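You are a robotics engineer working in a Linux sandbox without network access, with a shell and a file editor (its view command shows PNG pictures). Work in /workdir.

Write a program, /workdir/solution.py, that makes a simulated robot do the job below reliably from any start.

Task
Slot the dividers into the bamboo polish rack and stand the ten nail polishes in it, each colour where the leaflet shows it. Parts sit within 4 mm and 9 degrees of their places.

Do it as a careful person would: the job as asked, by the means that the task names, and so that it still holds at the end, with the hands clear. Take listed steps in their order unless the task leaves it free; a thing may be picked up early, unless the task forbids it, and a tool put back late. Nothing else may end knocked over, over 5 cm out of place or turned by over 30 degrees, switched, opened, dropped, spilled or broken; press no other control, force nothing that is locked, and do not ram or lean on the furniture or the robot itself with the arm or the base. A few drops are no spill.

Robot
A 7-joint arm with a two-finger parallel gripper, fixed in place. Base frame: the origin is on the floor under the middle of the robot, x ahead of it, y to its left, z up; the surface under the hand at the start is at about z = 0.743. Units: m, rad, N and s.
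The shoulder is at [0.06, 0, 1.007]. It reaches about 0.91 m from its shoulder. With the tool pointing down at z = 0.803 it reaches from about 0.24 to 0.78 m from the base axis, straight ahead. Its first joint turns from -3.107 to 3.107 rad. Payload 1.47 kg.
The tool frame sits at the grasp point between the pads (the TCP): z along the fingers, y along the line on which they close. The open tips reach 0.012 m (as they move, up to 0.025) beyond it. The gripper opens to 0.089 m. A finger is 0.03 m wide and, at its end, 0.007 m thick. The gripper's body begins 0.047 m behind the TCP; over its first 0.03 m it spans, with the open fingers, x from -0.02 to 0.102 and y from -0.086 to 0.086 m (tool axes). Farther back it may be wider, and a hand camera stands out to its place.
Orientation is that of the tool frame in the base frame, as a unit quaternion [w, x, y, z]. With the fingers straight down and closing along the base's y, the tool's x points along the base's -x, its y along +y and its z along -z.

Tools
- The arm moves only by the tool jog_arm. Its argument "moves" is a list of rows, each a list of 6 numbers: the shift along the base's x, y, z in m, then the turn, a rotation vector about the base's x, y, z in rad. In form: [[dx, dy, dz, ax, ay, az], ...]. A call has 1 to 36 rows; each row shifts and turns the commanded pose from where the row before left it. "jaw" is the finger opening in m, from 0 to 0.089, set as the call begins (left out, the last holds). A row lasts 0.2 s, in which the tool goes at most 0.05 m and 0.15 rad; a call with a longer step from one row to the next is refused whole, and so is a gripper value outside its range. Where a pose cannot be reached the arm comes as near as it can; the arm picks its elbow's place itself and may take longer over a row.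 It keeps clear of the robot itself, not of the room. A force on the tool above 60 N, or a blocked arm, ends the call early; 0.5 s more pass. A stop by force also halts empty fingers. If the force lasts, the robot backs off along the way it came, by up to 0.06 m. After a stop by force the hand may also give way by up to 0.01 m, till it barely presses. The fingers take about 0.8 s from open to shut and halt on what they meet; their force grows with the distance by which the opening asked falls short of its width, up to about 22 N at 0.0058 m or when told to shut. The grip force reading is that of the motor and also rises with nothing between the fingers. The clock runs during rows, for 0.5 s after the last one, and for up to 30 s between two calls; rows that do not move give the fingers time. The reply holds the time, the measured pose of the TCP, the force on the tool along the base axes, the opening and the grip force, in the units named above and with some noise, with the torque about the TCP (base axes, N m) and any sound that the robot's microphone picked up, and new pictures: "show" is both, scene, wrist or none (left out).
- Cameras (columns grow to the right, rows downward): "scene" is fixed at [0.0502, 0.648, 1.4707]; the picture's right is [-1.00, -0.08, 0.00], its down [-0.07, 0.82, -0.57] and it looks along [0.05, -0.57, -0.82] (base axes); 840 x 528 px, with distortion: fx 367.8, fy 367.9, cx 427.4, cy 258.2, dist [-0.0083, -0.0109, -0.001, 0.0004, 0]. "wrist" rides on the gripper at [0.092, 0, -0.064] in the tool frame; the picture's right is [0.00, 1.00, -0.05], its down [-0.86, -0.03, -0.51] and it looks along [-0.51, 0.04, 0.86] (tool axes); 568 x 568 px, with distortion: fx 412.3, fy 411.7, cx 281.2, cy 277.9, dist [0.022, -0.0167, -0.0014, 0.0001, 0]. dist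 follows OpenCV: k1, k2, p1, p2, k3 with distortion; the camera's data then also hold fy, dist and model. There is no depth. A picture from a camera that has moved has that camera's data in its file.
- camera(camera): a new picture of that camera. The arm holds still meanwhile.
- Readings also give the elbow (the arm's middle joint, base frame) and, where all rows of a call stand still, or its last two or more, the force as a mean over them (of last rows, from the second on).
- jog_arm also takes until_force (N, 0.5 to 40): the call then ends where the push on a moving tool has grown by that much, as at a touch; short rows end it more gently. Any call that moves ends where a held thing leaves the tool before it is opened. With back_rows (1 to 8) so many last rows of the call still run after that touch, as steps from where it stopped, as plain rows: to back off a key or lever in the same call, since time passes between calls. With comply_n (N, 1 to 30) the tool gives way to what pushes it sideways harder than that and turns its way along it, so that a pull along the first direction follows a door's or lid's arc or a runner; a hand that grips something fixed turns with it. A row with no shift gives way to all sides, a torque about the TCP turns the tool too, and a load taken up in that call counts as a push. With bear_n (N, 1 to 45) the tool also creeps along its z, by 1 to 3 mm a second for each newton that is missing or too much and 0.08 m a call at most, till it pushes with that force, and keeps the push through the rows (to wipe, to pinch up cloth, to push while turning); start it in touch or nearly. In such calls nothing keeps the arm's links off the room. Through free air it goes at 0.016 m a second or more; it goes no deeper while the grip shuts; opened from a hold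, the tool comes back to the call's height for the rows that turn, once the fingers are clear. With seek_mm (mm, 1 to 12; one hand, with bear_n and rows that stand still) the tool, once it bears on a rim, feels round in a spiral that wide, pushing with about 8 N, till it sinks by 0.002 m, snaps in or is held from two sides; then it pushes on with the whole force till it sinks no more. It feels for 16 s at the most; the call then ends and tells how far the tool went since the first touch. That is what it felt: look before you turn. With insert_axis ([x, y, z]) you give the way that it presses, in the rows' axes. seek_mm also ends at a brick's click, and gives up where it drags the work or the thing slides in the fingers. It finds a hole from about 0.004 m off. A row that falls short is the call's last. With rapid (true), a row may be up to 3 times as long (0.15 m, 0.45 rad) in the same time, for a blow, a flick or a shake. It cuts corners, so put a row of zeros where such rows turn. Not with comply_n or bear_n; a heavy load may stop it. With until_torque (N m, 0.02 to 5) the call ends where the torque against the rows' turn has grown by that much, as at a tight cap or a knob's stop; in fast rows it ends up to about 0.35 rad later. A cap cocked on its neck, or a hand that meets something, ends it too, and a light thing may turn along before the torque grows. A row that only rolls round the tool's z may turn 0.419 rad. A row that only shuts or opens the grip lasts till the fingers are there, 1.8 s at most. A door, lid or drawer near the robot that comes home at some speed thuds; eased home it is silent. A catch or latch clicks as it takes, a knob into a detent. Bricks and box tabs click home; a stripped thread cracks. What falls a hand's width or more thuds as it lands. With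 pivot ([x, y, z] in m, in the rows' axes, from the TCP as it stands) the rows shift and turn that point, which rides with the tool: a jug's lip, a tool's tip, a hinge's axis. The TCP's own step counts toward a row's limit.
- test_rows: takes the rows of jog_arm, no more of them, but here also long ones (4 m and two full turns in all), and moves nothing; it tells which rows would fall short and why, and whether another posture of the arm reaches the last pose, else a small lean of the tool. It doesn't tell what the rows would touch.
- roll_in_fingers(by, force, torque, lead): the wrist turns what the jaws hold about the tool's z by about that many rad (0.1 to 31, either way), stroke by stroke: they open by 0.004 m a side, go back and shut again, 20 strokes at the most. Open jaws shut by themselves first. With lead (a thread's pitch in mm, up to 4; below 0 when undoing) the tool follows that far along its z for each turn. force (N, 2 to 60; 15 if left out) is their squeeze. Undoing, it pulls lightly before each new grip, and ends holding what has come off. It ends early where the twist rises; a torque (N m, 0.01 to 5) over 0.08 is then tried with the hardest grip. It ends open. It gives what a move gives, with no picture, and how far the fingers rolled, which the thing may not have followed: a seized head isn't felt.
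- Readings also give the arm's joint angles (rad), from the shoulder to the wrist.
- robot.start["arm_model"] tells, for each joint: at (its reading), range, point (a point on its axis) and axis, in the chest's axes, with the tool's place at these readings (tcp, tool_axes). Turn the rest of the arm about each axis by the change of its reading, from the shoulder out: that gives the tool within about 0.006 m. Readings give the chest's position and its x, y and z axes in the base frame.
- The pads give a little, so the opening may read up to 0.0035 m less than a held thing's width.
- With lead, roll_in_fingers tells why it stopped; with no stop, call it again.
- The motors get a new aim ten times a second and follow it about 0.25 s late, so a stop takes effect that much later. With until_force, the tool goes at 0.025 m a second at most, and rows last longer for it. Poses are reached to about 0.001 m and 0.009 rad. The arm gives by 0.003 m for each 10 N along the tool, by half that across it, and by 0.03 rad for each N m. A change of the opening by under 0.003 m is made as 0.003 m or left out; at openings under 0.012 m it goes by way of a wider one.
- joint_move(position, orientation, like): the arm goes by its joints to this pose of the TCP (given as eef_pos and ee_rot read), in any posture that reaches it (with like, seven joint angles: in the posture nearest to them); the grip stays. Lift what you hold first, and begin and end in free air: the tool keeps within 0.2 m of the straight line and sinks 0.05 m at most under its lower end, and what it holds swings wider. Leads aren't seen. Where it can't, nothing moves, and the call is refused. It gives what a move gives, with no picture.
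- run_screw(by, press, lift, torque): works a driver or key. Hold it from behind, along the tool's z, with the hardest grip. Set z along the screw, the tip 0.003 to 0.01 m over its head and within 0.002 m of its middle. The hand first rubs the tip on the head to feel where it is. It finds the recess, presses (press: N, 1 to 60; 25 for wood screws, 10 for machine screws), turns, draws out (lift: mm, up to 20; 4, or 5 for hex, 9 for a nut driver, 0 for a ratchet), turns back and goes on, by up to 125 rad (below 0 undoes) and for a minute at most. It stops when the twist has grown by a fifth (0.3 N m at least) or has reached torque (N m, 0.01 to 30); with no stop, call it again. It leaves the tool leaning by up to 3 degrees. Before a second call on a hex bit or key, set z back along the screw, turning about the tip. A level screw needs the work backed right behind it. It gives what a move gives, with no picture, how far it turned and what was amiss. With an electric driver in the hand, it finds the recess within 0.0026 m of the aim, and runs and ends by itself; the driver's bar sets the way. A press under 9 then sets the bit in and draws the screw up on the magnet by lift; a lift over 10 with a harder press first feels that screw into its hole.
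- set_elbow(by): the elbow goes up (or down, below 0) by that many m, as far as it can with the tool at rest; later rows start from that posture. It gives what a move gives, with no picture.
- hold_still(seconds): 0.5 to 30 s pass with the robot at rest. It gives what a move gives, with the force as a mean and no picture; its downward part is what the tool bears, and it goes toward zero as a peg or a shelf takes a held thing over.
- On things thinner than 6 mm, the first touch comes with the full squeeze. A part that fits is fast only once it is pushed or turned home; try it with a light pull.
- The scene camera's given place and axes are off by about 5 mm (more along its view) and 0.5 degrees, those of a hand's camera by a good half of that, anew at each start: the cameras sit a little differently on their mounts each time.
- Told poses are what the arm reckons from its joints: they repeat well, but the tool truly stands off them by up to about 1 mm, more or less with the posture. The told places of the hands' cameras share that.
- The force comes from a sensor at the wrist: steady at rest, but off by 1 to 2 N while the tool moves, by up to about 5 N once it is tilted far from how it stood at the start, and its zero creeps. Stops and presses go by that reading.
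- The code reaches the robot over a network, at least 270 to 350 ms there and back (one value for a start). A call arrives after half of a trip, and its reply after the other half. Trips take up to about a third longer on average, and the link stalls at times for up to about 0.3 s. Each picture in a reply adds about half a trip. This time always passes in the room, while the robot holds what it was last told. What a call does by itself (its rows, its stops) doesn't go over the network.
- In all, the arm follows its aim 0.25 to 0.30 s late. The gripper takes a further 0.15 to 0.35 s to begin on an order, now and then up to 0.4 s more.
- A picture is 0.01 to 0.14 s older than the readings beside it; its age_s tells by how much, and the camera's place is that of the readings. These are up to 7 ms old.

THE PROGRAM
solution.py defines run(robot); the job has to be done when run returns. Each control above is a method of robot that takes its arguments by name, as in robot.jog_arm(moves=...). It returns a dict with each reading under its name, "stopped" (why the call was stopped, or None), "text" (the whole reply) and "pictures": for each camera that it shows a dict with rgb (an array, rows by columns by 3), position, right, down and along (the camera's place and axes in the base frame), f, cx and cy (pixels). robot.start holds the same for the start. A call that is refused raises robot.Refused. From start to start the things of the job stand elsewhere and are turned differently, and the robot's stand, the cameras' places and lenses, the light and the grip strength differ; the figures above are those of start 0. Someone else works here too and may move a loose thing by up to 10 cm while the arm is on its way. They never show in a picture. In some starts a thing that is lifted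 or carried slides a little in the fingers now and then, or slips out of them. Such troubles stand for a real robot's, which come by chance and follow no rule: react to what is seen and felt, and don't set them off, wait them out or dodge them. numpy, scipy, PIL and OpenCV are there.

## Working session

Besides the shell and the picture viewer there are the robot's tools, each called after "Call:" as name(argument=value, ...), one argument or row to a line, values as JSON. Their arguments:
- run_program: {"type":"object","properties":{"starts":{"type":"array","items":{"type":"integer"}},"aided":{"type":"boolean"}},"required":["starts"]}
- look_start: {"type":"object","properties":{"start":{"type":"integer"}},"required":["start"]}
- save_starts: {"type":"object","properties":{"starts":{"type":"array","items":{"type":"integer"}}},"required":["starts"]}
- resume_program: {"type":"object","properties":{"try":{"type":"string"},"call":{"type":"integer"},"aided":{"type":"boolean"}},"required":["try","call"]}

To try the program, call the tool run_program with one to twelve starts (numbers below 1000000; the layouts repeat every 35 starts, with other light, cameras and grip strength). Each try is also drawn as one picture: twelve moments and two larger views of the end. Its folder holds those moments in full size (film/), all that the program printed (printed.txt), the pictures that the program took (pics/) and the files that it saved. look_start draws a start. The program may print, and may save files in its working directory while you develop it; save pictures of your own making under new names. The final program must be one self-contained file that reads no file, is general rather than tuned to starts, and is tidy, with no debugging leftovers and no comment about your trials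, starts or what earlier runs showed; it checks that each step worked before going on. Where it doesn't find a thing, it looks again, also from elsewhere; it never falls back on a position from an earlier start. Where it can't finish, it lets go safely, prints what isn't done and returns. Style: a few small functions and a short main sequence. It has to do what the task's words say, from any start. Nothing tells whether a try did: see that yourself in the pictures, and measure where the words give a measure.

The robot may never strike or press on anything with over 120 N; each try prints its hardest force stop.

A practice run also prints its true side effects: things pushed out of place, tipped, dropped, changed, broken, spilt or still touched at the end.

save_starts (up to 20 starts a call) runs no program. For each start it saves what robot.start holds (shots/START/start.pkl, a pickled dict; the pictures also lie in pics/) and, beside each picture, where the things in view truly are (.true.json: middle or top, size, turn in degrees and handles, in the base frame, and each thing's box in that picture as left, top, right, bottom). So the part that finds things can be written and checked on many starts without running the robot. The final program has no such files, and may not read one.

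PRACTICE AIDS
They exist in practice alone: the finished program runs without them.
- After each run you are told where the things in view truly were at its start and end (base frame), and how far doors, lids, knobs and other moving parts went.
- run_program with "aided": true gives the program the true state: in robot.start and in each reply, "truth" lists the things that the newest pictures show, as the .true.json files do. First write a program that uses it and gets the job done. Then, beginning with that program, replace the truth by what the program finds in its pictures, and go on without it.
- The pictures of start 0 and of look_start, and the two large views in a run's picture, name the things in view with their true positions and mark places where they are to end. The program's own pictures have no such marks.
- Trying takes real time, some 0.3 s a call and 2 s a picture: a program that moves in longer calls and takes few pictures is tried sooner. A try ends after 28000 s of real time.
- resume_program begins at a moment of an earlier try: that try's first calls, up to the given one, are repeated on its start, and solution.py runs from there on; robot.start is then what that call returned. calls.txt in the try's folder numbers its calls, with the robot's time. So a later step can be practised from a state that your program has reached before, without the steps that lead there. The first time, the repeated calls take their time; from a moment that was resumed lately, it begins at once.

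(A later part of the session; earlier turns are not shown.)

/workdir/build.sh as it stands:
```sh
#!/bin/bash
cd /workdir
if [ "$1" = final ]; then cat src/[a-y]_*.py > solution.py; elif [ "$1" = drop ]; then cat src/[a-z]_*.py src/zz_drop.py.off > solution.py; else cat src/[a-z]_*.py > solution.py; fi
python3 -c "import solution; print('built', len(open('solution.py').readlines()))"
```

```bash
cd /workdir && ./build.sh final && cat solution.py | sed -n 1,640p
```

```text
built 1354
"""Assemble the bamboo polish rack: dividers first, then the polishes as the leaflet shows them.

Things are found by fitting their outlines to the hand camera's pictures. Poses are 4 x 4
matrices in the base frame; the pose of a part also carries the scale of the kit.
"""
import collections
import contextlib
import copy
import functools
import itertools

import cv2
import numpy as np
from scipy import ndimage
from scipy.optimize import linear_sum_assignment
from scipy.spatial import ConvexHull
from scipy.spatial.transform import Rotation

X, Y, Z = np.eye(3)


# ---------------------------------------------------------------- geometry

def pose(shift=(0, 0, 0), turn=(0, 0, 0), scale=1.0):
    matrix = np.eye(4)
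    matrix[:3, :3] = cv2.Rodrigues(np.array(turn, float))[0] * scale
    matrix[:3, 3] = shift
    return matrix


def apply(matrix, points):
    return np.asarray(points) @ matrix[:3, :3].T + matrix[:3, 3]


def unit(vectors):
    return vectors / (np.linalg.norm(vectors, axis=-1, keepdims=True) + 1e-12)


def rigid(matrix):
    """The same pose without its scale."""
    return matrix @ pose(scale=1 / np.linalg.norm(matrix[:3, 0]))


def nudged(matrix, shift=(0, 0, 0), turn=(0, 0, 0), scale=1.0):
    """The pose shifted along, and turned on the spot about, the base axes."""
    return pose(matrix[:3, 3] + shift, turn, scale) @ pose(-matrix[:3, 3]) @ matrix


def turn_between(start, end):
    return Rotation.from_matrix(rigid(end)[:3, :3] @ rigid(start)[:3, :3].T).as_rotvec()


def heading(vector):
    return np.arctan2(vector[1], vector[0])


def level(angle):
    return np.array([np.cos(angle), np.sin(angle), 0.0])


def wrapped(angle, period=2 * np.pi):
    return (angle + period / 2) % period - period / 2


def degrees(*span):
    return np.radians(np.arange(*span))


def box(xs, ys, zs):
    return np.array(list(itertools.product(xs, ys, zs)), float)


class Shape:
    """A union of convex solids, with points along the edges that it really has."""

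    def __init__(self, solids, spacing=0.002, crease=0.4):
        self.solids, self.corners = solids, np.vstack(solids)
        self.middle = (self.corners.min(axis=0) + self.corners.max(axis=0)) / 2
        self.radius = np.linalg.norm(self.corners, axis=1).max()
        hulls = [ConvexHull(solid) for solid in solids]
        self.planes = [np.unique(hull.equations.round(7), axis=0) for hull in hulls]
        samples = np.concatenate([self.along_edges(hull, spacing) for hull in hulls])
        points, _, one, two = samples.transpose(1, 0, 2)
        sides = [self.distance(points + 1e-4 * unit(way)) < -1e-6 for way in (one - two, two - one, one + two)]
        real = (np.sum(sides, axis=0) == 0) | (sides[2] & (sides[0] ^ sides[1]))
        self.points, self.tangents, self.one, self.two = samples[real].transpose(1, 0, 2)
        self.sharp = np.sum(self.one * self.two, axis=1) < crease

    @staticmethod
    def along_edges(hull, spacing):
        samples = []
        for face, neighbours in enumerate(hull.neighbors):
            for corner, other in enumerate(neighbours):
                one, two = hull.equations[[face, other], :3]
                if other > face and one @ two < 0.9999:
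                    a, b = hull.points[np.delete(hull.simplices[face], corner)]
                    count = max(1, round(np.linalg.norm((b - a) / spacing)))
                    samples += [(a + (b - a) * (k + 0.5) / count, unit(b - a), one, two) for k in range(count)]
        return np.array(samples)

    def distance(self, points):
        """About how far the points are outside the shape."""
        return np.min([(points @ p[:, :3].T + p[:, 3]).max(axis=-1) for p in self.planes], axis=0)

    def hides(self, points, eye, margin=-1e-4):
        """Which points the shape, grown by the margin, hides from the eye."""
        hidden = np.zeros(len(points), bool)
        for planes in self.planes:
            near = points @ planes[:, :3].T + planes[:, 3] - margin
            slope = planes[:, :3] @ eye + planes[:, 3] - margin - near + 1e-12
            cross = -near / slope
            enters, leaves = np.where(slope < 0, cross, 0).max(axis=1), np.where(slope > 0, cross, 1).min(axis=1)
            hidden |= enters.clip(0) < leaves.clip(None, 1)
        return hidden

    def outline(self, eye):
        """The indices of the edge points that show from the eye."""
        ray = eye - self.points
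        one, two = np.sum(ray * self.one, axis=1) > 0, np.sum(ray * self.two, axis=1) > 0
        index = np.flatnonzero((one ^ two) | (one & two & self.sharp))
        return index[~self.hides(self.points[index], eye)]


# ---------------------------------------------------------------- the kit at scale 1, and the hand

PITCH = 0.03665
RACK_X, RACK_Y, RACK_TOP, RACK_FLOOR = 0.099, 0.0441, 0.034, 0.010
WALL, LINER = 0.006, 0.003
GROOVE, MOUTH, MOUTH_DEPTH = 0.0038, 0.0068, 0.004
LONG, SHORT, DIVIDER_TOP, THICK = 0.0925, 0.0376, 0.036, 0.003
CROSSINGS = PITCH * np.array([-1.5, -0.5, 0.5, 1.5])
CELLS = PITCH * np.array([(column, row, 0) for row in (0.5, -0.5) for column in range(-2, 3)])
BODY, BODY_TOP, NECK, CAP_TOP, CAP = 0.0153, 0.037, 0.043, 0.0778, 0.0145
TRAY_HALVES, TRAY_TOP, TRAY_SLOT, SLOT_PLAY = (0.12, 0.115), 0.015, 0.004, 0.11
PLAN_SCALE, PLAN_TILT, PLAN_HEIGHT = 0.694, np.radians(60), 0.06


def comb(half, slots, across, bottom, top):
    """The teeth of a strip along x whose slots widen at the top."""
    def teeth(width, zs):
        cuts = np.r_[-half, np.add.outer(slots, [-width / 2, width / 2]).ravel(), half]
        return [box(cut, across, zs) for cut in cuts.reshape(-1, 2)]
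    shoulder = top - np.sign(top - bottom) * MOUTH_DEPTH
    return [np.vstack(pair) for pair in zip(teeth(GROOVE, (bottom, shoulder)), teeth(MOUTH, [top]))]


def frame_solids(wall):
    x, y, up = RACK_X - wall, RACK_Y - wall, (RACK_FLOOR, RACK_TOP)
    solids = [box((-RACK_X, RACK_X), (-RACK_Y, RACK_Y), (0, RACK_FLOOR))]
    for side in (-1, 1):
        solids += [box((-RACK_X, RACK_X), (side * y, side * RACK_Y), up), box((side * x, side * RACK_X), (-y, y), up)]
    return solids


def rack_solids():
    x, y, up, solids = RACK_X - WALL, RACK_Y - WALL, (RACK_FLOOR, RACK_TOP), frame_solids(WALL)
    for side in (-1, 1):
        solids += comb(x, CROSSINGS, (side * (y - LINER), side * y), *up)
        solids += [tooth[:, [1, 0, 2]] for tooth in comb(y - LINER, [0], (side * (x - LINER), side * x), *up)]
    return solids


def divider_solids(half, slots, slotted_edge):
    """A slotted strip whose lower edge tapers."""
    faces, middle, edge = (-THICK / 2, THICK / 2), DIVIDER_TOP / 2, np.array([half - 0.001, 0.0005, 0])
    spine = box((-half, half), faces, (middle, DIVIDER_TOP - slotted_edge))
    solids = [spine] + comb(half, slots, faces, middle, slotted_edge)
    return [np.vstack([solid.clip((-1, -1, 0.003)), solid[solid[:, 2] == 0].clip(-edge, edge)]) for solid in solids]


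def octagon(half, z):
    long, short = (-half, half), (-0.75 * half, 0.75 * half)
    return np.vstack([box(long, short, [z]), box(short, long, [z])])


def circle(radius, z, count=24):
    return np.array([radius * level(2 * np.pi * k / count) + z * Z for k in range(count)])


RACK = Shape(rack_solids())
RACK_SKETCH = Shape(frame_solids(WALL + LINER), 0.012)
RACK_ENDS = Shape(RACK_SKETCH.solids, (1, 0.002, 1))
TRAY = Shape([np.vstack([circle(0.012, 0) + corner
                         for corner in box((-0.108, 0.108), (-0.103, 0.103), (0, TRAY_TOP))])], 0.006)
LONG_DIVIDER = Shape(divider_solids(LONG, CROSSINGS, DIVIDER_TOP), (0.005, 0.001, 0.002))
SHORT_DIVIDER = Shape(divider_solids(SHORT, [0], 0), (0.005, 0.001, 0.002))
BOTTLE_CAP = Shape([np.vstack([circle(0.0079, NECK), circle(0.0066, CAP_TOP)])])
BOTTLE = Shape([np.vstack([octagon(0.0117, 0), octagon(BODY, 0.0036), octagon(BODY, BODY_TOP), octagon(0.0095, NECK)]),
                BOTTLE_CAP.corners])
PLAN = Shape([box((-RACK_X, RACK_X), (-RACK_Y, RACK_Y), (-0.001, 0))]
             + [np.vstack([octagon(0.0158, 0), octagon(0.0158, 0.0004)]) + cell for cell in CELLS]
             + [np.vstack([circle(0.007, 0.0004, 12), circle(0.007, 0.0008, 12)]) + cell for cell in CELLS], 0.006)
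LEAFLET = Shape([box((-0.5, 0.13), (-0.11, 0.34), (-0.06, 0.005))], 0.1)
PALM = Shape([np.vstack([box((-0.02, 0.02), (-0.055, 0.055), [-0.055]),
                         circle(0.046, -0.15, 12), circle(0.048, -0.29, 12)]),
              box((0.068, 0.117), (-0.028, 0.028), (-0.098, -0.053)),
              box((0.03, 0.08), (-0.01, 0.01), (-0.12, -0.085)),
              box((-0.056, -0.03), (-0.02, 0.02), (-0.135, -0.085))], 0.015)

DIVIDERS = (LONG_DIVIDER, SHORT_DIVIDER)
IN_HAND = {BOTTLE: BOTTLE, **{shape: Shape(shape.solids, (0.02, 0.0007, 0.02), 0.99) for shape in DIVIDERS}}
KIT = {TRAY: 2, LONG_DIVIDER: 1, SHORT_DIVIDER: 4, BOTTLE: 10}
Seat = collections.namedtuple("Seat", "name step shape pose")
SEATS = [Seat("the long divider", 0, LONG_DIVIDER, pose(Z * RACK_FLOOR))]
SEATS += [Seat(f"short divider {k + 1}", 1, SHORT_DIVIDER, pose((x, 0, RACK_FLOOR), Z * np.pi / 2))
          for k, x in enumerate(CROSSINGS)]
SEATS += [Seat(f"{('back', 'front')[k // 5]} row polish {k % 5 + 1}", 2 + k // 5, BOTTLE, pose(cell + Z * RACK_FLOOR))
          for k, cell in enumerate(CELLS)]


def fingertip(gap):
    """How far the fingertips reach beyond the TCP at this opening."""
    return np.interp(gap, [0, 0.02, 0.05, 0.07, 0.089], [0.0248, 0.0247, 0.0222, 0.018, 0.0115])


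def finger_solids(gap):
    tip, half, knuckle = fingertip(gap), gap / 2, ((0.019, 0.043), (0.043, 0.062), (0.048, 0.08))
    finger = [box((-0.015, 0.015), (half, half + 0.007), (tip, tip - 0.02)),
              box((-0.016, 0.016), (half, half + 0.0125), (tip - 0.019, tip - 0.045)),
              np.vstack([box((-0.018, 0.018), (half, half + width), [tip - back]) for width, back in knuckle])]
    return finger + [solid * [1, -1, 1] for solid in finger]


# ---------------------------------------------------------------- pictures and outline fitting

TILE = 0.08
COLOUR_AXES = np.array([[0.40, 0.40, 0.40], [1.0, -1.0, 0.0], [0.55, 0.55, -1.1]], np.float32)


def sample(image, pixels):
    flat = np.asarray(pixels, np.float32).reshape(-1, 2)
    grid = np.resize(flat, (-(-len(flat) // 1024) or 1, 1024, 2))
    values = cv2.remap(image, grid, None, cv2.INTER_LINEAR, borderMode=cv2.BORDER_REPLICATE)
    return values.reshape(-1, *image.shape[2:])[:len(flat)].reshape(pixels.shape[:-1] + image.shape[2:])


class View:
    """A picture of the hand camera; `mount` corrects the place that is told for that camera."""

    def __init__(self, picture, tool, gap, mount):
        axes = Rotation.from_matrix(np.column_stack([picture[key] for key in ("right", "down", "along")]))
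        self.told, self.tool, self.mount = pose(picture["position"], axes.as_rotvec()), tool, mount
        fx, fy = picture["f"], picture.get("fy", picture["f"])
        self.lens = np.array([[fx, 0, picture["cx"]], [0, fy, picture["cy"]], [0, 0, 1]])
        rgb, distortion = np.ascontiguousarray(picture["rgb"]), np.array(picture.get("dist", np.zeros(5)), float)
        source = cv2.initUndistortRectifyMap(self.lens, distortion, None, self.lens, rgb.shape[1::-1], cv2.CV_32FC2)[0]
        self.rgb = cv2.remap(rgb, source, None, cv2.INTER_CUBIC, borderMode=cv2.BORDER_REPLICATE)
        self.tones = cv2.GaussianBlur(self.rgb.astype(np.float32), (0, 0), 0.7) @ COLOUR_AXES.T
        inside = np.all((source > 2) & (source < np.subtract(rgb.shape[1::-1], 3)), axis=2)
        self.free = np.pad(inside[2:-2, 2:-2], 2).astype(np.float32)
        self.cover(finger_solids(gap), tool, 14)

    @property
    def camera(self):
        return self.told @ self.mount

    @property
    def eye(self):
        return self.camera[:3, 3]

    def cover(self, solids, place, margin):
        """Mark the part of the picture that these solids fill."""
        for solid in solids:
            rim = cv2.convexHull(self.project(apply(place, solid)).astype(np.int32))
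            cv2.fillConvexPoly(self.free, rim, 0)
            cv2.polylines(self.free, [rim], True, 0, 2 * margin)

    def project(self, points):
        local = apply(np.linalg.inv(self.camera), points) @ self.lens.T
        return (local[..., :2] / np.maximum(local[..., 2:], 1e-3)).clip(-5000, 5000)

    def shows(self, points):
        return sample(self.free, self.project(points)) > 0.99

    def sees(self, points, others):
        """Which of the points are in the picture with none of the other things before them."""
        seen = self.shows(points)
        for shape, place in others if len(points) else []:
            if np.linalg.norm((points - place[:3, 3])[:, :2], axis=1).min() < shape.radius + 0.04:
                back = np.linalg.inv(place)
                seen &= ~shape.hides(apply(back, points), apply(back, self.eye), 0.0008)
        return seen

    def outline(self, shape, place, others=()):
        """The shape's edge points that show, in its own frame, with their pixels and the normals there."""
        index = shape.outline(apply(np.linalg.inv(place), self.eye))
        index = index[self.sees(apply(place, shape.points[index]), others)]
        points = shape.points[index]
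        pixels = self.project(apply(place, points))
        along = unit(self.project(apply(place, points + 1e-4 * shape.tangents[index])) - pixels)
        return points, pixels, along[:, ::-1] * [1, -1]

    def profiles(self, pixels, normals, offsets):
        """The contrast across each edge point at these offsets."""
        along = normals[:, None, ::-1] * [1, -1]
        spots = pixels[:, None] + offsets[:, None] * normals[:, None]
        ahead, behind = (sum(sample(self.tones, spots + side + k * along) for k in (-1.5, 0, 1.5)) / 3
                         for side in (0.75 * normals[:, None], -0.75 * normals[:, None]))
        light = (ahead + behind)[..., 0].mean(axis=1, keepdims=True) / 2
        return np.linalg.norm(ahead - behind, axis=-1) / (light + 40)

    def nearest_edges(self, pixels, normals, reach):
        """How far along its normal each point is from the likeliest edge, and how clear that edge is."""
        offsets = np.arange(-np.ceil(2 * reach) - 1, np.ceil(2 * reach) + 1.1, 0.5)
        contrast = self.profiles(pixels, normals, offsets)
        left, middle, right = contrast[:, :-2], contrast[:, 1:-1], contrast[:, 2:]
        clear = (middle >= left) * (middle > right) * middle ** 2 / (middle ** 2 + 0.04 ** 2)
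        best = np.arange(len(pixels)), np.argmax(clear * np.exp(-0.5 * (offsets[1:-1] / reach) ** 2), axis=1)
        vertex = (left - right)[best] / (2 * (left - 2 * middle + right)[best] - 1e-9)
        return offsets[1:-1][best[1]] + 0.5 * vertex.clip(-1, 1), clear[best]

    def edge_maps(self):
        """For each of eight directions, at half size: how much more of an edge lies near a pixel than all around it."""
        across, down = (cv2.Sobel(self.tones, -1, *order, scale=0.19) for order in ((1, 0), (0, 1)))
< truncated lines 317-322 >
...5, 5))), (5, 5))) for layer in clear]
        return np.array([np.pad((layer - cv2.blur(layer, (25, 25)))[1:-1, 1:-1], 1) for layer in spread])

    def likeness(self, shape, place, shifts):
        """How well the shape's outline meets edges after each of these shifts."""
        index = shape.outline(apply(np.linalg.inv(place), self.eye))
        index = index[::1 + len(index) // 70]
        points = apply(place, shape.points[index])
        along = self.project(points + 1e-4 * shape.tangents[index] @ place[:3, :3].T) - self.project(points)
        layers = np.round(heading(along.T) * 8 / np.pi + 4).astype(int) % 8
        to_picture = self.lens @ self.camera[:3, :3].T
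        rays, moves = ((to_picture @ vectors.T).astype(np.float32) for vectors in (points - self.eye, shifts))
        local = rays[:, :, None] + moves[:, None]
        _, height, width = self.edge_maps.shape
        column, row = (local[:2] / (2 * local[2]) + 0.5).astype(np.int32)
        cells = (layers[:, None] * height + row.clip(0, height - 1)) * width + column.clip(0, width - 1)
        return self.edge_maps.take(cells).mean(axis=0)


def fit(shape, views, model, spreads, reaches=(5, 3, 2, 1.5, 1), others=()):
    """The parameters, near zero by their spreads, with which the shape lies on the views' edges.

    model(parameters, view) gives the shape's pose and that of the view's camera."""
    spreads = np.array(spreads, float)
    x = np.zeros(len(spreads))
    for reach in reaches:
        rows, misses, weights = [], [], []
        for view in views:
            def seen(values):
                place, camera = model(values * spreads, view)
                return view.camera @ np.linalg.inv(camera) @ place
            points, pixels, normals = view.outline(shape, seen(x), others)
            if len(points):
                miss, clear = view.nearest_edges(pixels, normals, reach)
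                moved = [view.project(apply(seen(x + step), points)) - pixels for step in 1e-3 * np.eye(len(x))]
                rows.append(np.sum(np.array(moved) * normals, axis=2).T / 1e-3)
                misses.append(miss)
                weights.append(clear)
        if not rows:
            break
        rows, misses, weights = np.vstack(rows), np.hstack(misses), np.hstack(weights)
        step = np.zeros(len(x))
        for width in reach * np.array([2, 1, 0.6, 0.4, 0.4]):
            weighted = rows.T * weights / (1 + ((misses - rows @ step) / width) ** 2)
            step = np.linalg.solve(weighted @ rows + np.eye(len(x)), weighted @ misses - x)
        x += step
    return x * spreads


def agreement(shape, place, views, others=(), unseen=0.0):
    """The share of the shape's outline that lies on clear edges; it tends to `unseen` where little of it shows."""
    total, count = 10 * unseen, 10
    for view in views:
        points, pixels, normals = view.outline(shape, place, others)
        if len(points):
            miss, clear = view.nearest_edges(pixels, normals, 1.5)
            total, count = total + np.sum(clear * np.exp(-0.5 * (miss / 1.2) ** 2)), count + len(points)
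    return total / count


def best_views(views, points, count):
    """The views that show most of the points, from nearest by and nearest to their middle."""
    middle, ranks = points.mean(axis=0), {}
    for view in views:
        share = view.shows(points).mean()
        if share > 0.35:
            aside = np.linalg.norm(view.project(middle) - view.lens[:2, 2] * [1, 0.8])
            ranks[view] = np.linalg.norm(view.eye - middle) * (400 + aside) / share ** 3
    return sorted(ranks, key=ranks.get)[:count]


def sweep(shape, stances, views, tiles):
    """The likeliest pose of each stance on each quarter of each tile, the best first."""
    ticks = np.arange(0.002, TILE / 2, 0.004)
    shifts, found = box((-TILE / 2, 0), (-TILE / 2, 0), [0])[:, None] + box(ticks, ticks, [0]), []
    for tile in tiles:
        near = best_views(views, tile + circle(max(TILE / 2, 0.8 * shape.radius), 0.02, 8), 3)
        for stance in stances if near else []:
            total = sum(view.likeness(shape, pose(tile) @ stance, shifts.reshape(-1, 3)) for view in near)
            scores = total.reshape(4, -1) / (len(near) + 0.5)
            found += [(row.max(), tile + quarter[row.argmax()], stance) for quarter, row in zip(shifts, scores)]
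    return [pose(spot) @ stance for _, spot, stance in sorted(found, key=lambda entry: -entry[0])[:2000]]


def refit(shape, place, views, spreads, reaches=(7, 5, 3, 2, 1.5, 1), others=()):
    """The pose fitted to the views, as far as the spreads of its shift, turn and scale allow."""
    free = np.eye(7)[np.flatnonzero(spreads)]

    def changed(values):
        change = values @ free
        return nudged(place, change[:3], change[3:6], 1 + change[6])
    return changed(fit(shape, views, lambda x, view: (changed(x), view.camera), free @ spreads, reaches, others))


def relocate(shape, place, views, others):
    """The best of the poses near this one on the same support, and its agreement."""
    poses = [refit(shape, pose(shift) @ place, views, (0.003, 0.003, 0, 0, 0, 0.04, 0), (5, 3, 2, 1.5, 1), others)
             for shift in [0 * Z, *circle(0.0035, 0, 6)]]
    return max(((agreement(shape, near, views, others), near) for near in poses), key=lambda pair: pair[0])


def search(shape, stances, views, tiles, spreads, tries, others=(), possible=lambda place: True):
    """Fitted poses of the shape with their agreement, the best first."""
    tried, found = [], []
    for place in sweep(shape, stances, views, tiles):
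        middle = apply(place, shape.middle)
        if len(found) < tries and sum(np.linalg.norm(middle - other) < 0.02 for other in tried) < 3 and possible(place):
            near = best_views(views, apply(place, shape.corners), 4)
            place = refit(shape, place, near, spreads, others=others)
            tried.append(middle)
            found.append((agreement(shape, place, near, others), place))
    return sorted(found, key=lambda pair: -pair[0])


# ---------------------------------------------------------------- the arm

SHOULDER = np.array([0.06, 0.0, 1.007])
UPPER_ARM, FOREARM, WRIST_OFFSET, TOOL_LENGTH = 0.2977, 0.3512, 0.076, 0.247
UPPER_BEND, FORE_BEND = 0.1773, 0.2225
REACH, OPEN, TABLE = 0.643, 0.089, 0.743
CAMERA, SIGHT = np.array([0.09, 0.0, -0.066]), unit(np.array([-0.42, 0.0, 0.907]))


class Trouble(Exception):
    """A step did not work out."""


def azimuth(point):
    return heading(point - SHOULDER)


def around(radius, facing, z):
    return SHOULDER * [1, 1, 0] + radius * level(facing) + z * Z


def tool_pose(point, facing, lean=0.0, side=0.0):
    """The tool pointing down, its camera toward `facing`; its tip leans that way by `lean` and across it by `side`."""
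    return pose(point, Z * facing) @ pose(turn=X * side) @ pose(turn=-Y * lean) @ pose(turn=X * np.pi)


def wrist(tool):
    """The wrist's centre as seen from the shoulder."""
    behind = tool[:3, 3] - TOOL_LENGTH * tool[:3, 2] - SHOULDER
    return behind - WRIST_OFFSET * unit(behind - tool[:3, 2] * (behind @ tool[:3, 2]))


def stretch(tool):
    return np.linalg.norm(wrist(tool))


def posture(tool):
    """Rough joint angles for this pose, with the elbow up."""
    centre, span = wrist(tool), stretch(tool)
    elbow = np.arccos(np.clip((span ** 2 - UPPER_ARM ** 2 - FOREARM ** 2) / (2 * UPPER_ARM * FOREARM), -1, 1))
    upper = np.arccos(centre[2] / span) - np.arctan2(FOREARM * np.sin(elbow), UPPER_ARM + FOREARM * np.cos(elbow))
    forearm = pose(turn=Z * heading(centre)) @ pose(turn=Y * (upper + elbow + FORE_BEND))
    x, y, z = tool[:3, 2] @ forearm[:3, :3]
    twist = wrapped(np.arctan2(y, x), np.pi)
    bend = np.arctan2(x * np.cos(twist) + y * np.sin(twist), z)
    roll = heading(-tool[:3, 0] @ (forearm @ pose(turn=Z * twist) @ pose(turn=Y * bend))[:3, :3])
    return [heading(centre), upper - UPPER_BEND, 0.0, elbow + UPPER_BEND + FORE_BEND, twist, bend, roll]


def reckoned(start, joints):
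    """The tool's pose at these joint angles."""
    model, chain = start["arm_model"], pose(start["chest position"])
    for point, axis, turn in zip(np.array(model["point"]), np.array(model["axis"]), joints - model["at"]):
        chain = chain @ pose(point, axis * turn) @ pose(-point)
    return chain @ pose(model["tcp"], Rotation.from_matrix(np.transpose(model["tool_axes"])).as_rotvec())


def within_reach(tool):
    """The pose, drawn toward the robot as far as that is needed."""
    for _ in range(100):
        if stretch(tool) <= REACH:
            break
        tool = nudged(tool, -0.002 * level(heading(wrist(tool))))
    return tool


def way_out(tool):
    """The steepest way up along the pads."""
    return unit(Z - tool[:3, 1] * tool[2, 1])


def hand_points(gap):
    return np.vstack([PALM.points, finger_points(round(gap, 3))])


@functools.lru_cache
def finger_points(gap):
    return np.vstack([Shape(finger_solids(gap), 0.005).points] + finger_solids(gap))


def rows_between(start, goal, step):
    move = np.r_[goal[:3, 3] - start[:3, 3], turn_between(start, goal)]
    count = int(np.ceil(max(1, np.linalg.norm(move[:3]) / step, np.linalg.norm(move[3:]) / min(0.12, 10 * step))))
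    return [(move / count).tolist()] * count


class Arm:
    """The robot and its latest readings. `load` is the part that it carries, `held` its pose in the tool's frame."""

    def __init__(self, robot):
        self.robot, self.mount, self.safe_height = robot, np.eye(4), TABLE + 0.15
        self.load = self.held = None
        self.note(robot.start)

    def note(self, reply):
        w, x, y, z = reply["ee_rot"]
        self.tool = pose(reply["eef_pos"], Rotation.from_quat([x, y, z, w]).as_rotvec())
        self.gap, self.joints, self.stopped = reply["finger_gap"], reply["joint angles"], reply["stopped"]
        self.weight = -reply["ft_force"][2]
        if self.load is not None and self.gap < 0.001:
            self.load = None
            raise Trouble("a part slipped out of the fingers")

    def look(self):
        return View(self.robot.camera(camera="wrist")["pictures"]["wrist"], self.tool, self.gap, self.mount)

    def jaw(self, gap):
        self.note(self.robot.jog_arm(moves=[[0.0] * 6], jaw=float(gap)))

    def pinch(self):
        """Shut the fingers with their tips resting on what is just below them."""
        self.feel(nudged(self.tool, -Z * 0.012), 2.5)
        self.note(self.robot.jog_arm(moves=[[0.0] * 6] * 8, jaw=0.0, bear_n=2.0))

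    def feel(self, goal, force=4.0):
        """Go slowly to the pose or to the first touch; gives the distance that is left."""
        self.note(self.robot.jog_arm(moves=rows_between(self.tool, goal, 0.003)[:36], until_force=force))
        return np.linalg.norm(goal[:3, 3] - self.tool[:3, 3])

    def jog(self, *goals, step=0.02):
        """Go straight from pose to pose."""
        rows = [row for pair in zip((self.tool,) + goals, goals) for row in rows_between(*pair, step)]
        for first in range(0, len(rows), 36):
            self.note(self.robot.jog_arm(moves=rows[first:first + 36]))
            if self.stopped:
                raise Trouble(f"the arm was stopped: {self.stopped}")

    def lowest(self, tool):
        """The height of the lowest point of hand and load."""
        points = hand_points(self.gap)
        if self.load is not None:
            points = np.vstack([points, apply(self.held, self.load.shape.corners)])
        return apply(tool, points)[:, 2].min()

    def way_up(self, tool, spare=0.0):
        """Poses from this one up to where hand and load clear all that stands on the table."""
        rise = max(0, self.safe_height + spare - self.lowest(tool))
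        return [tool] + [within_reach(nudged(tool, Z * up)) for up in np.linspace(0, rise, int(1.9 + rise / 0.04))[1:]]

    def rise(self, spare=0.0):
        self.jog(*self.way_up(self.tool, spare)[1:])

    def swing(self, goal, joints, halvings=3):
        """Go by the joints to above the pose, high enough for the dip on the way, and by halves if need be."""
        path = np.linspace(self.joints, joints, 13)
        heights = [self.lowest(reckoned(self.robot.start, angles)) for angles in path]
        spare = 1.2 * np.max(np.linspace(heights[0], heights[-1], len(path)) - heights)
        self.rise(spare)
        above, middle = self.way_up(goal, spare)[-1], np.add(self.joints, joints) / 2
        x, y, z, w = Rotation.from_matrix(above[:3, :3]).as_quat().tolist()
        try:
            self.note(self.robot.joint_move(position=above[:3, 3].tolist(), orientation=[w, x, y, z],
                                            like=path[-1].tolist()))
        except self.robot.Refused:
            if not halvings:
                raise Trouble("the arm finds no way to a pose") from None
            self.swing(within_reach(reckoned(self.robot.start, middle)), middle, halvings - 1)
            self.swing(goal, joints, halvings - 1)
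        if self.stopped:
            raise Trouble(f"the arm was stopped: {self.stopped}")

    def travel(self, goal):
        """Go up, over and down to the pose."""
        way = self.way_up(goal)[::-1]
        self.swing(goal, posture(way[0]))
        self.jog(*way)

    def approach(self, tool, height):
        """Go to this height over the pose: straight if the hand is over it already."""
        goal = within_reach(nudged(tool, way_out(tool) * height))
        aside = np.cross((goal - self.tool)[:3, 3], way_out(tool))
        if np.linalg.norm(aside) < 0.03 and np.linalg.norm(turn_between(self.tool, goal)) < 0.3:
            self.jog(goal)
        else:
            self.travel(goal)

    def look_at(self, point, distance, side=0.0, lean=0.0):
        """A picture of the point, with the camera `side` rad round from beyond it and the tool leaning outward."""
        for outward in np.arange(lean, 1.2, 0.05):
            tool = nudged(tool_pose(point, azimuth(point) + side), turn=np.cross(level(azimuth(point)), Z) * outward)
            tool = tool @ pose(-CAMERA - SIGHT * distance)
            if stretch(tool) < REACH - 0.02:
                break
        self.travel(self.way_up(within_reach(tool))[-1])
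        return self.look()


# ---------------------------------------------------------------- what stands where

ON_ITS_SUPPORT = (0.01, 0.01, 0, 0, 0, 0.1, 0)
IN_ITS_SEAT = (0.001, 0.001, 0.003, 0.02, 0.02, 0.03, 0)
ANY_WAY = (0.005, 0.005, 0.005, 0.1, 0.1, 0.1, 0)
FLAT = pose(turn=X * np.pi / 2)


def turned(count, period, scale, tilt=np.eye(4)):
    """Stances with this tilt, turned in even steps about the vertical."""
    return [pose(turn=Z * period * k / count, scale=scale) @ tilt for k in range(count)]


def resting(shape, turn):
    """The pose in which the shape, turned like this, rests with its middle over the origin."""
    return pose(-apply(turn, shape.middle) * [1, 1, 0] - Z * apply(turn, shape.corners)[:, 2].min()) @ turn


def stands(place):
```

```bash
cd /workdir && sed -n 640,1060p solution.py
```

```text
def stands(place):
    return rigid(place)[2, 2] > 0.8


def sector(z, near, far, facing, half_angle):
    """The tiles in a sector round the robot."""
    ticks = np.arange(-1.2, 1.2, TILE)
    tiles = box(ticks, ticks, [z])
    radii = np.hypot(*(tiles - SHOULDER).T[:2])
    return tiles[(radii > near) & (radii < far) & (abs(wrapped(heading((tiles - SHOULDER).T) - facing)) < half_angle)]


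def paint(views, points, others=()):
    """The colour at these points, as the better lit views show it."""
    seen = [(view, points[view.sees(points, others)]) for view in best_views(views, points, 5)]
    colours = [np.median(sample(view.rgb, view.project(spots)), axis=0)
               for view, spots in seen if len(spots) > 0.15 * len(points)]
    return np.mean(sorted(colours, key=sum)[len(colours) // 2:] or [np.zeros(3)], axis=0)


def colour_costs(wanted, seen):
    """How unlike each wanted colour each seen one is, where each set has a light of its own."""
    def tints(colours):
        red, green, blue = (colours / (np.mean(colours, axis=0) + 1e-6)).T
        hue = np.c_[red - green, 0.4 * (green - blue)]
        return np.c_[hue / (np.linalg.norm(hue, axis=1, keepdims=True) + 0.2), 0.4 * np.log(red + green + blue + 0.3)]
    return np.sum((tints(wanted)[:, None] - tints(seen)) ** 2, axis=2)


class Thing:
    """Something on the table. A part has the number of the seat that is its `goal`, and of the `seat` it sits in."""

    def __init__(self, shape, place, seat=None):
        self.shape, self.pose, self.seat, self.goal, self.colour, self.moves = shape, place, seat, None, None, 0


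class Scene:
    """The rack, the trays, the leaflet and the parts as last seen, and the poses in which the hand met something."""

    def __init__(self, rack):
        self.rack, self.table, self.scale = rack, rack[2, 3], np.linalg.norm(rack[:3, 0])
        self.facing, self.things, self.bumps, self.wanted, self.tray_drawn = azimuth(rack[:3, 3]), [], [], None, False
        self.known = ConvexHull(np.vstack([apply(rack, RACK.corners), SHOULDER + circle(0.3, 0)])[:, :2])

    def all(self, shape):
        return [thing for thing in self.things if thing.shape is shape]

    def loose(self, *shapes):
        return [thing for shape in shapes for thing in self.all(shape) if thing.seat is None]

    def obstacles(self, without=None):
        return [(RACK, self.rack)] + [(thing.shape, thing.pose) for thing in self.things if thing is not without]

    def open_seats(self):
        return [k for k in range(len(SEATS)) if not any(thing.seat == thing.goal == k for thing in self.things)]

    def move_rack(self, rack):
        for thing in self.things:
            if thing.seat is not None:
                thing.pose = rack @ np.linalg.inv(self.rack) @ thing.pose
        self.rack = rack

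    def follow_rack(self, views):
        """Bring the rack's pose up to date; False if the views do not show it near where it was."""
        others = self.obstacles()[1:]
        score, rack = relocate(RACK, self.rack, views, others)
        if score < 0.5 or agreement(RACK_ENDS, rack, views, others, unseen=0.7) < 0.45:
            return False
        self.move_rack(rack)
        return True

    def search_rack(self, views):
        stances = [nudged(pose(-self.rack[:3, 3]) @ self.rack, turn=Z * turn) for turn in degrees(-60, 61, 4)]
        tiles = self.rack[:3, 3] + box(*[TILE * np.arange(-1.5, 2)] * 2, [0])
        for score, rack in search(RACK_SKETCH, stances, views, tiles, ON_ITS_SUPPORT, 15)[:1]:
            if score > 0.35:
                self.move_rack(rack)

    def beyond(self, points):
        """How far the points reach out of the part of the table that is known."""
        return np.max(points[:, :2] @ self.known.equations[:, :2].T + self.known.equations[:, 2] - 0.04, initial=0)

    def free_spots(self, bottle, reserved):
        """The roomiest spots on the trays, away from the reserved points."""
        grid = box(np.linspace(-0.08, 0.08, 7), np.linspace(-0.08, 0.08, 7), [TRAY_TOP])
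        spots = np.reshape([apply(tray.pose, grid) for tray in self.all(TRAY)], (-1, 3))
        others = self.obstacles(None if stands(bottle.pose) else bottle)
        taken = np.vstack([*reserved] + [apply(place, shape.points) for shape, place in others if shape is not TRAY])
        room = np.linalg.norm(spots[:, None, :2] - taken[:, :2], axis=2).min(axis=1).clip(0, 0.09)
        chosen = []
        for k in np.argsort(0.2 * abs(np.hypot(*(spots - SHOULDER).T[:2]) - 0.55) - room):
            if room[k] > 0.04 and all(np.linalg.norm(spots[k] - spot) > 0.06 for spot in chosen):
                chosen.append(spots[k])
        return chosen[:4]

    def ledges(self, divider):
        """The free poses in which the divider lies on a tray with its upper edge jutting out."""
        flat = resting(divider.shape, FLAT)
        edges = [pose(turn=Z * side * np.pi / 2) @ pose((along, 0.004 - TRAY_HALVES[1 - side % 2], TRAY_TOP))
                 for side in range(4) for along in np.linspace(-0.09, 0.09, 7)]
        poses = [tray.pose @ edge @ flat for tray in self.all(TRAY) for edge in edges]
        return [place for place in poses if all(
            shape is TRAY or shape.distance(apply(np.linalg.inv(there) @ place, divider.shape.points)).min() > 0.006
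            for shape, there in self.obstacles(divider))]

    def support(self, points):
        """The height of the table or the tray under each point."""
        on_trays = sum(TRAY.distance(apply(np.linalg.inv(tray.pose), points) * [1, 1, 0] + TRAY.middle) < 0.001
                       for tray in self.all(TRAY))
        return self.table + on_trays * TRAY_TOP * self.scale

    def possible(self, shape, place):
        """Whether a thing could be like this: resting on something, and not inside anything."""
        middles = [solid.mean(axis=0) for solid in shape.solids]
        points = apply(place, np.vstack([shape.points[::5], shape.corners, *middles]))
        slotted = shape in DIVIDERS and abs(place[2, 1]) < 0.3
        propped = shape in DIVIDERS and abs(rigid(place)[2, 1]) < 0.98
        gaps = [np.inf if propped else points[:, 2].min() - self.table]
        for other, there in self.obstacles():
            if np.linalg.norm((there - place)[:3, 3]) < other.radius + shape.radius:
                sunk = TRAY_TOP - TRAY_SLOT if slotted and other is TRAY else 0
                gap = other.distance(apply(np.linalg.inv(there), points + Z * sunk)).min()
                gaps.append(gap - 0.004 * (shape in DIVIDERS and other in DIVIDERS))
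        return -0.004 < min(gaps) < 0.005

    def missing(self, shape):
        return KIT[shape] - len(self.all(shape))

    def is_pale(self, divider, place, views):
        """Whether the divider's upper edge is much lighter than the trays all along."""
        trays = [paint(views, apply(tray.pose, circle(0.07, TRAY_TOP))).sum() for tray in self.all(TRAY)]
        half, others = divider.corners[:, 0].max() - 0.01, self.obstacles()
        spots = [box((x - 0.002, x, x + 0.002), [0], [DIVIDER_TOP - 0.001]) for x in np.linspace(-half, half, 10)]
        return all(paint(views, apply(place, spot), others).sum() > 1.3 * np.mean(trays or 0) for spot in spots)

    def sightings(self, shape, stances, views):
        """Likely poses for the missing things of this shape, each with a score."""
        tiles, others = sector(self.table, 0.25, 0.97, self.facing, 1.15), self.obstacles()
        found = search(shape, stances, views, tiles, ON_ITS_SUPPORT, 16 + 4 * self.missing(shape), others,
                       functools.partial(self.possible, shape))
        for place in [place for score, place in found if 0.4 < score < 0.78 and shape is not TRAY]:
            near = best_views(views, apply(place, shape.corners), 4)
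            tilted = refit(shape, place, near, ANY_WAY, (7, 5, 4, 3, 2, 1.5, 1), others)
            found.append((agreement(shape, tilted, near, others) - 0.08, tilted))
        return [(score - 0.22 * (shape in DIVIDERS and not self.is_pale(shape, place, views)), shape, place)
                for score, place in found if score > 0.5]

    def accept(self, sightings, least):
        for score, shape, place in sorted(sightings, key=lambda entry: -entry[0]):
            if score > least and self.missing(shape) and self.possible(shape, place):
                self.things.append(Thing(shape, place))

    def stances(self, shape, tilt, count, period=2 * np.pi):
        """The ways in which the shape, tilted like this, can rest on the table or on a tray."""
        on_table = turned(count, period, self.scale, resting(shape, tilt))
        return [pose(Z * up * self.scale) @ stance for stance in on_table for up in (0, TRAY_TOP)]

    def ways_to_rest(self):
        """The stances of each kind of part, the usual ones first."""
        slotted = [pose(Z * TRAY_SLOT, Z * heading(tray.pose[:3, axis]), self.scale)
                   for tray in self.all(TRAY) for axis in (0, 1)]
        ways = [(shape, slotted) for shape in DIVIDERS] + [(BOTTLE, self.stances(BOTTLE, np.eye(4), 6, np.pi / 2))]
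        ways += [(BOTTLE, self.stances(BOTTLE, FLAT @ pose(turn=Z * roll), 30)) for roll in (0, np.pi / 4)]
        return ways + [(shape, self.stances(shape, pose(turn=X * tilt), 72))
                       for tilt in np.radians([90, 60, 120, 25]) for shape in DIVIDERS]

    def find_parts(self, views, least):
        """Look for what is still missing, upright things and clear sightings first; True once all is found."""
        if self.missing(TRAY):
            self.accept(self.sightings(TRAY, turned(45, np.pi, self.scale), views), least)
        sightings = []
        for shape, stances in self.ways_to_rest():
            if self.missing(shape):
                sightings += self.sightings(shape, stances, views)
                self.accept(sightings, 0.69)
        self.accept(sightings, least)
        footprints = [apply(thing.pose, thing.shape.corners)[:, :2] for thing in self.loose(TRAY, BOTTLE)]
        self.known = ConvexHull(np.vstack([self.known.points, *footprints]))
        for bottle in self.all(BOTTLE):
            bottle.colour = self.colour(bottle, views) if bottle.colour is None else bottle.colour
        return not any(self.missing(seat.shape) for seat in SEATS)

    def check_seat(self, number, views):
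        """Note whether the views show a part sitting right in this seat."""
        seat, home = SEATS[number], self.rack @ SEATS[number].pose
        part = next((thing for thing in self.things if thing.seat == number), Thing(seat.shape, home, number))
        others = self.obstacles(part)
        part.pose = refit(seat.shape, home, views, IN_ITS_SEAT, (4, 3, 2, 1.5, 1), others)
        off, askew = np.linalg.norm([apply(part.pose - home, seat.shape.middle), turn_between(home, part.pose)], axis=1)
        sits = agreement(seat.shape, part.pose, views, others) > 0.57 and off < 0.0035 and askew < 0.15
        self.things = [thing for thing in self.things if thing is not part] + [part] * bool(sits)

    def assign_goals(self):
        """Give each bottle the seat of its colour, and each divider a free one of its kind."""
        bottles = self.all(BOTTLE)
        if bottles:
            costs = colour_costs(self.wanted, np.array([bottle.colour for bottle in bottles]))
            for cell, k in zip(*linear_sum_assignment(costs)):
                bottles[k].goal = len(SEATS) - len(CELLS) + cell
        taken = {thing.seat for thing in self.things}
        for shape in DIVIDERS:
            free = [k for k, seat in enumerate(SEATS) if seat.shape is shape and k not in taken]
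            for divider in self.all(shape):
                divider.goal = free.pop(0) if divider.seat is None else divider.seat

    def read_leaflet(self, views):
        """Note the ten colours in the leaflet's view from above, the back row first, if the views show it."""
        propped = pose(turn=X * PLAN_TILT, scale=PLAN_SCALE)
        stances = [pose(turn=Z * (self.facing + turn)) @ propped for turn in degrees(-138, -40, 8)]
        tiles = sector(self.table + PLAN_HEIGHT, 0.6, 1.2, self.facing, 0.7)
        for score, plan in search(PLAN, stances, views, tiles, (0.02, 0.02, 0.003, 0.03, 0.03, 0.1, 0.01), 12)[:1]:
            if score > 0.72:
                self.things.append(Thing(LEAFLET, plan))
                self.wanted = np.array([paint(views, apply(plan, cell + circle(0.012, 0))) for cell in CELLS])

    def colour(self, bottle, views):
        inside = box((-0.007, 0, 0.007), (-0.007, 0, 0.007), (0.012, 0.02, 0.028, 0.034))
        return paint(views, apply(bottle.pose, inside), self.obstacles(bottle) + [(BOTTLE_CAP, bottle.pose)])

    def label_signs(self, rack, views):
        """Above zero if the views show the dark label on this pose's front wall, below zero if they show wood."""
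        spots = apply(rack, box((-0.0265, 0.0265, -0.036, 0.036), [-RACK_Y], np.linspace(0.014, 0.025, 6)))
        signs = 0.0
        for view in views:
            slant = unit(spots.mean(axis=0) - view.eye) @ unit(rack[:3, 1])
            seen = view.sees(spots, self.obstacles()[1:]).reshape(2, -1).all(axis=0)
            if slant > 0.2 and seen.any():
                label, wood = sample(view.tones, view.project(spots))[:, 0].reshape(2, -1)[:, seen]
                signs += slant ** 2 * seen.mean() * np.clip(0.85 - np.median(label / (wood + 1e-3)), -0.15, 0.15)
        return signs


# ---------------------------------------------------------------- choosing grips

# A grip has the tool's pose in the part's frame as it takes hold, and once the part has settled between the pads.
Grip = collections.namedtuple("Grip", "tool settled width opening cost")
Move = collections.namedtuple("Move", "cost grip goal")
RISKY = 20.0
NO_MOVE = Move(RISKY, None, None)


def pads_at(point, width, depth, *angles):
    """The tool's pose with this point between its pads, `depth` inside the fingertips."""
    return tool_pose(point, *angles) @ pose(Z * (depth - fingertip(width)))


def cap_grips(scale):
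    for facing, lean, depth in itertools.product(degrees(0, 360, 15), degrees(-10, 55, 10), (0.014, 0.004)):
        tool = pads_at(Z * 0.066 * scale, CAP * scale, depth * np.cos(lean), facing, lean)
        yield Grip(tool, tool, CAP * scale, CAP * scale + 0.012, abs(lean) + 100 * (0.014 - depth))


def face_grips(scale, divider):
    """Grips on the faces, over the upper edge; the pads may meet them askew."""
    places = PITCH * np.arange(-2, 3) if divider.shape is LONG_DIVIDER else (-0.028, -0.021, 0.021, 0.028)
    if stands(divider.pose):
        leans, sides, side_cost = degrees(-20, 50, 5), degrees(-12, 13, 1.5), 15
    else:
        leans, sides, side_cost = degrees(-20, 30, 10), degrees(-36, 37, 6), 2
    for along, facing, lean, side in itertools.product(places, (0, np.pi), leans, sides):
        point = np.array([along * scale, 0, DIVIDER_TOP * scale - 0.005])
        depth = 0.007 - 0.008 * abs(np.sin(lean)) - 0.003 * abs(side)
        tool, settled = (pads_at(point, THICK, depth, facing, lean, across) for across in (side, 0))
        yield Grip(tool, settled, THICK * scale, 0.014, 1.5 * abs(lean) + 12 * abs(along) + side_cost * abs(side))


def wedges(divider, grip):
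    """Whether the grip would twist the divider in its slot, so that the tray came up with it."""
    return abs(divider.pose[2, 1]) < 2 * SLOT_PLAY and abs((rigid(divider.pose) @ grip.tool)[2, 1]) > SLOT_PLAY


def lying_holds(scene, part):
    """Where a part that lies can be held: across it, or from end to end."""
    def hold(point, across, sides, cost, width=None):
        across = unit(across * [1, 1, 0])
        width = width or np.ptp(apply(part.pose, part.shape.corners) @ across)
        return apply(part.pose, point), heading(across) + np.pi / 2, width, sides, cost
    axis, middle = part.pose[:3, 2 if part.shape is BOTTLE else 0], part.shape.middle
    aside, cap = np.cross(Z, axis), CAP * scene.scale
    if part.shape is BOTTLE:
        return [hold(middle, axis, [0], 2.0),
                hold(Z * 0.024, aside, [0], 0.0),
                hold(Z * 0.008, aside, degrees(-10, 11, 10), 3.0),
                hold(Z * 0.061, aside, degrees(-36, 37, 12), 0.5, cap),
                hold(Z * 0.072, aside, degrees(-36, 37, 12), 4.0, cap)]
    return ([hold(middle + Z * 0.012 * k, axis, [0], 2.0 + abs(k)) for k in (-1, 0, 1)]
            + [hold(middle + X * 0.6 * k * part.shape.corners[:, 0].max(), aside, [0], abs(k)) for k in (-1, 0, 1)])


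def lying_grips(scene, part):
    """Grips from above on a part that lies, with the fingers just clear of what it lies on."""
    holds, leans = lying_holds(scene, part), np.r_[degrees(-20, 40, 10), degrees(40, 61, 5)]
    for (point, facing, width, sides, cost), back, lean in itertools.product(holds, (0, np.pi), leans):
        for side in sides if width < OPEN - 0.004 else []:
            tool, opening = pads_at(point, width, 0.009, facing + back, lean, side), min(OPEN, width + 0.011)
            fingers = apply(tool, np.vstack([finger_points(round(gap, 3)) for gap in (width, opening)]))
            rise = max(0, np.max(scene.support(fingers) - fingers[:, 2]) + 0.0025)
            tool = np.linalg.inv(rigid(part.pose)) @ nudged(tool, way_out(tool) * rise / np.cos(side))
            if fingers[:, 2].min() + rise < point[2] + 0.003:
                yield Grip(tool, tool, width, opening, cost + 0.5 * abs(lean) + 4 * abs(side) + 100 * rise)


def crowding(scene, part, tool, opening):
    """How unwelcome the nearness of other things is to the hand, here and on its way out."""
    hand = np.vstack([apply(tool, hand_points(opening)), SHOULDER + wrist(tool) + circle(0.05, -0.06, 8)])
    spots = np.vstack([hand + way_out(tool) * up for up in (0, 0.02, 0.05)])
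    spots, cost = spots[spots[:, 2] < scene.table + 0.3], 0.0
    for shape, place in scene.obstacles(part):
        near = spots[np.sum((spots - place[:3, 3]) ** 2, axis=1) < (1.1 * shape.radius + 0.01) ** 2]
        if len(near):
            gap = shape.distance(apply(np.linalg.inv(place), near)).min()
            roomy, least = 0.009 if shape in (BOTTLE, LEAFLET) else 0.003, 0.001 if shape is BOTTLE else -0.001
            cost += 3 * np.clip(1 - gap / roomy, 0, 1) ** 2 + RISKY * (gap < least)
    for bump in scene.bumps:
        cost += 5 * (np.linalg.norm((bump - tool)[:3, 3]) < 0.015 and np.linalg.norm(turn_between(bump, tool)) < 0.6)
    heights = hand[:, 2] - scene.table
    return cost + RISKY * (heights.min() < 0.001) + 30 * scene.beyond(hand[heights < 0.14])


def strain(tool):
    """How unwelcome the pose is for the arm's reach and joints."""
    span = max(stretch(tool), stretch(nudged(tool, Z * 0.04)))
    if span > REACH:
        return np.inf
    *_, bend, roll = posture(tool)
    if abs(roll) > 2.85:
        return np.inf
    return 25 * max(0, span - 0.61, 0.32 - span) + 0.15 * roll ** 2 + 4 * max(0, 0.5 - bend)


def easier(*moves):
    return min(moves, key=lambda move: move.cost)


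def best_move(scene, part, grips, goals, goal_costs=itertools.repeat(0.0)):
    """The grip on the part and the goal for it that are easiest together."""
    start, best = rigid(part.pose), NO_MOVE
    takes = sorted(((grip.cost + strain(start @ grip.tool), grip) for grip in grips), key=lambda pair: pair[0])
    goals = [(extra, goal, rigid(goal)) for goal, extra in zip(goals, goal_costs)]
    for cost, grip in takes:
        if cost < best.cost:
            cost += crowding(scene, part, start @ grip.tool, grip.opening)
        for extra, goal, end in goals:
            tool = end @ grip.settled
            total = cost + extra + (strain(tool) if cost + extra < best.cost and tool[2, 2] < -0.45 else np.inf)
            if total < best.cost:
                best = easier(best, Move(total + crowding(scene, part, tool, grip.opening), grip, goal))
    return best


def bottle_grips(scene, bottle):
    return cap_grips(scene.scale) if stands(bottle.pose) else lying_grips(scene, bottle)


def move_to_seat(scene, part):
    """The move to the part's seat; at the limit of reach a divider may go in a little tilted."""
    seat = scene.rack @ SEATS[part.goal].pose
    if part.shape is BOTTLE:
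        goals = [seat @ turn for turn in turned(4, 2 * np.pi, 1)]
        return best_move(scene, part, cap_grips(scene.scale), goals) if stands(part.pose) else NO_MOVE
    ways = list(itertools.product(turned(2, 2 * np.pi, 1), degrees(-6, 7, 1.5)))
    goals = [seat @ turn @ pose(turn=X * tilt) for turn, tilt in ways]
    grips = [grip for grip in face_grips(scene.scale, part) if not wedges(part, grip)]
    return best_move(scene, part, grips, goals, [50 * abs(tilt) for _, tilt in ways])


def move_nearer(scene, divider):
    """The one short pull on a divider that stands too far off to be lifted straight out of its tray."""
    grips = [grip._replace(settled=grip.tool) for grip in face_grips(scene.scale, divider)
             if strain(rigid(divider.pose) @ grip.tool) < RISKY]
    if scene.tray_drawn or not all(wedges(divider, grip) for grip in grips):
        return NO_MOVE
    face = level(heading(divider.pose[:3, 1]))
    pull = 0.03 * face * np.sign(face @ (SHOULDER - divider.pose[:3, 3]))
    return best_move(scene, divider, grips, [pose(pull) @ divider.pose])


def move_to_spot(scene, bottle, spots):
    goals = [pose(spot) @ turn for spot in spots for turn in turned(12, 2 * np.pi, scene.scale)]
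    return best_move(scene, bottle, bottle_grips(scene, bottle), goals)


def detour(scene, part, goals, next_move):
    """The move of a lying part to that one of the goals from which the next move is easy too."""
    now, costs = part.pose, []
    for goal in goals:
        part.pose = goal
        move = next_move(scene, part)
        costs.append(0.7 * move.cost if move.grip else RISKY)
    part.pose = now
    return best_move(scene, part, lying_grips(scene, part), goals, costs)


def move_aside(scene, part, reserved=()):
    """The move that makes the part easier to take: a bottle to a free spot, a fallen divider to the edge of a tray."""
    if part.shape is not BOTTLE:
        return move_nearer(scene, part) if stands(part.pose) else detour(scene, part, scene.ledges(part), move_to_seat)
    spots = scene.free_spots(part, reserved)
    move = move_to_spot(scene, part, spots)
    if move.cost < 6 or stands(part.pose):
        return move
    roll = np.pi / 4 * round(heading(part.pose[2, :2]) / (np.pi / 4))
    flat = resting(BOTTLE, pose(turn=-Y * np.pi / 2) @ pose(turn=-Z * roll))
    turns = np.radians([-80, -50, 50, 80])
    lying = [pose(spot, Z * (azimuth(spot) + turn), scene.scale) @ flat for spot in spots for turn in turns]
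    return easier(move, detour(scene, part, lying, functools.partial(move_to_spot, spots=spots[:2])))


def room_needed(scene, part):
    """The points near the table that the hand would fill on the part's way to its seat, were no bottle about."""
    bare, ghost, points = copy.copy(scene), copy.copy(part), apply(part.pose, part.shape.points)
    bare.things = [thing for thing in scene.things if thing not in scene.loose(BOTTLE) + [part]]
    for plan in [move_to_seat] if move_to_seat(bare, ghost).grip else [move_aside, move_to_seat]:
        _, grip, goal = plan(bare, ghost)
        if grip:
            hands = [apply(rigid(place) @ grip.tool, hand_points(grip.opening)) for place in (ghost.pose, goal)]
            points = np.vstack([points, *hands])
            ghost.pose = goal
    return points[points[:, 2] < scene.table + 0.11]
```

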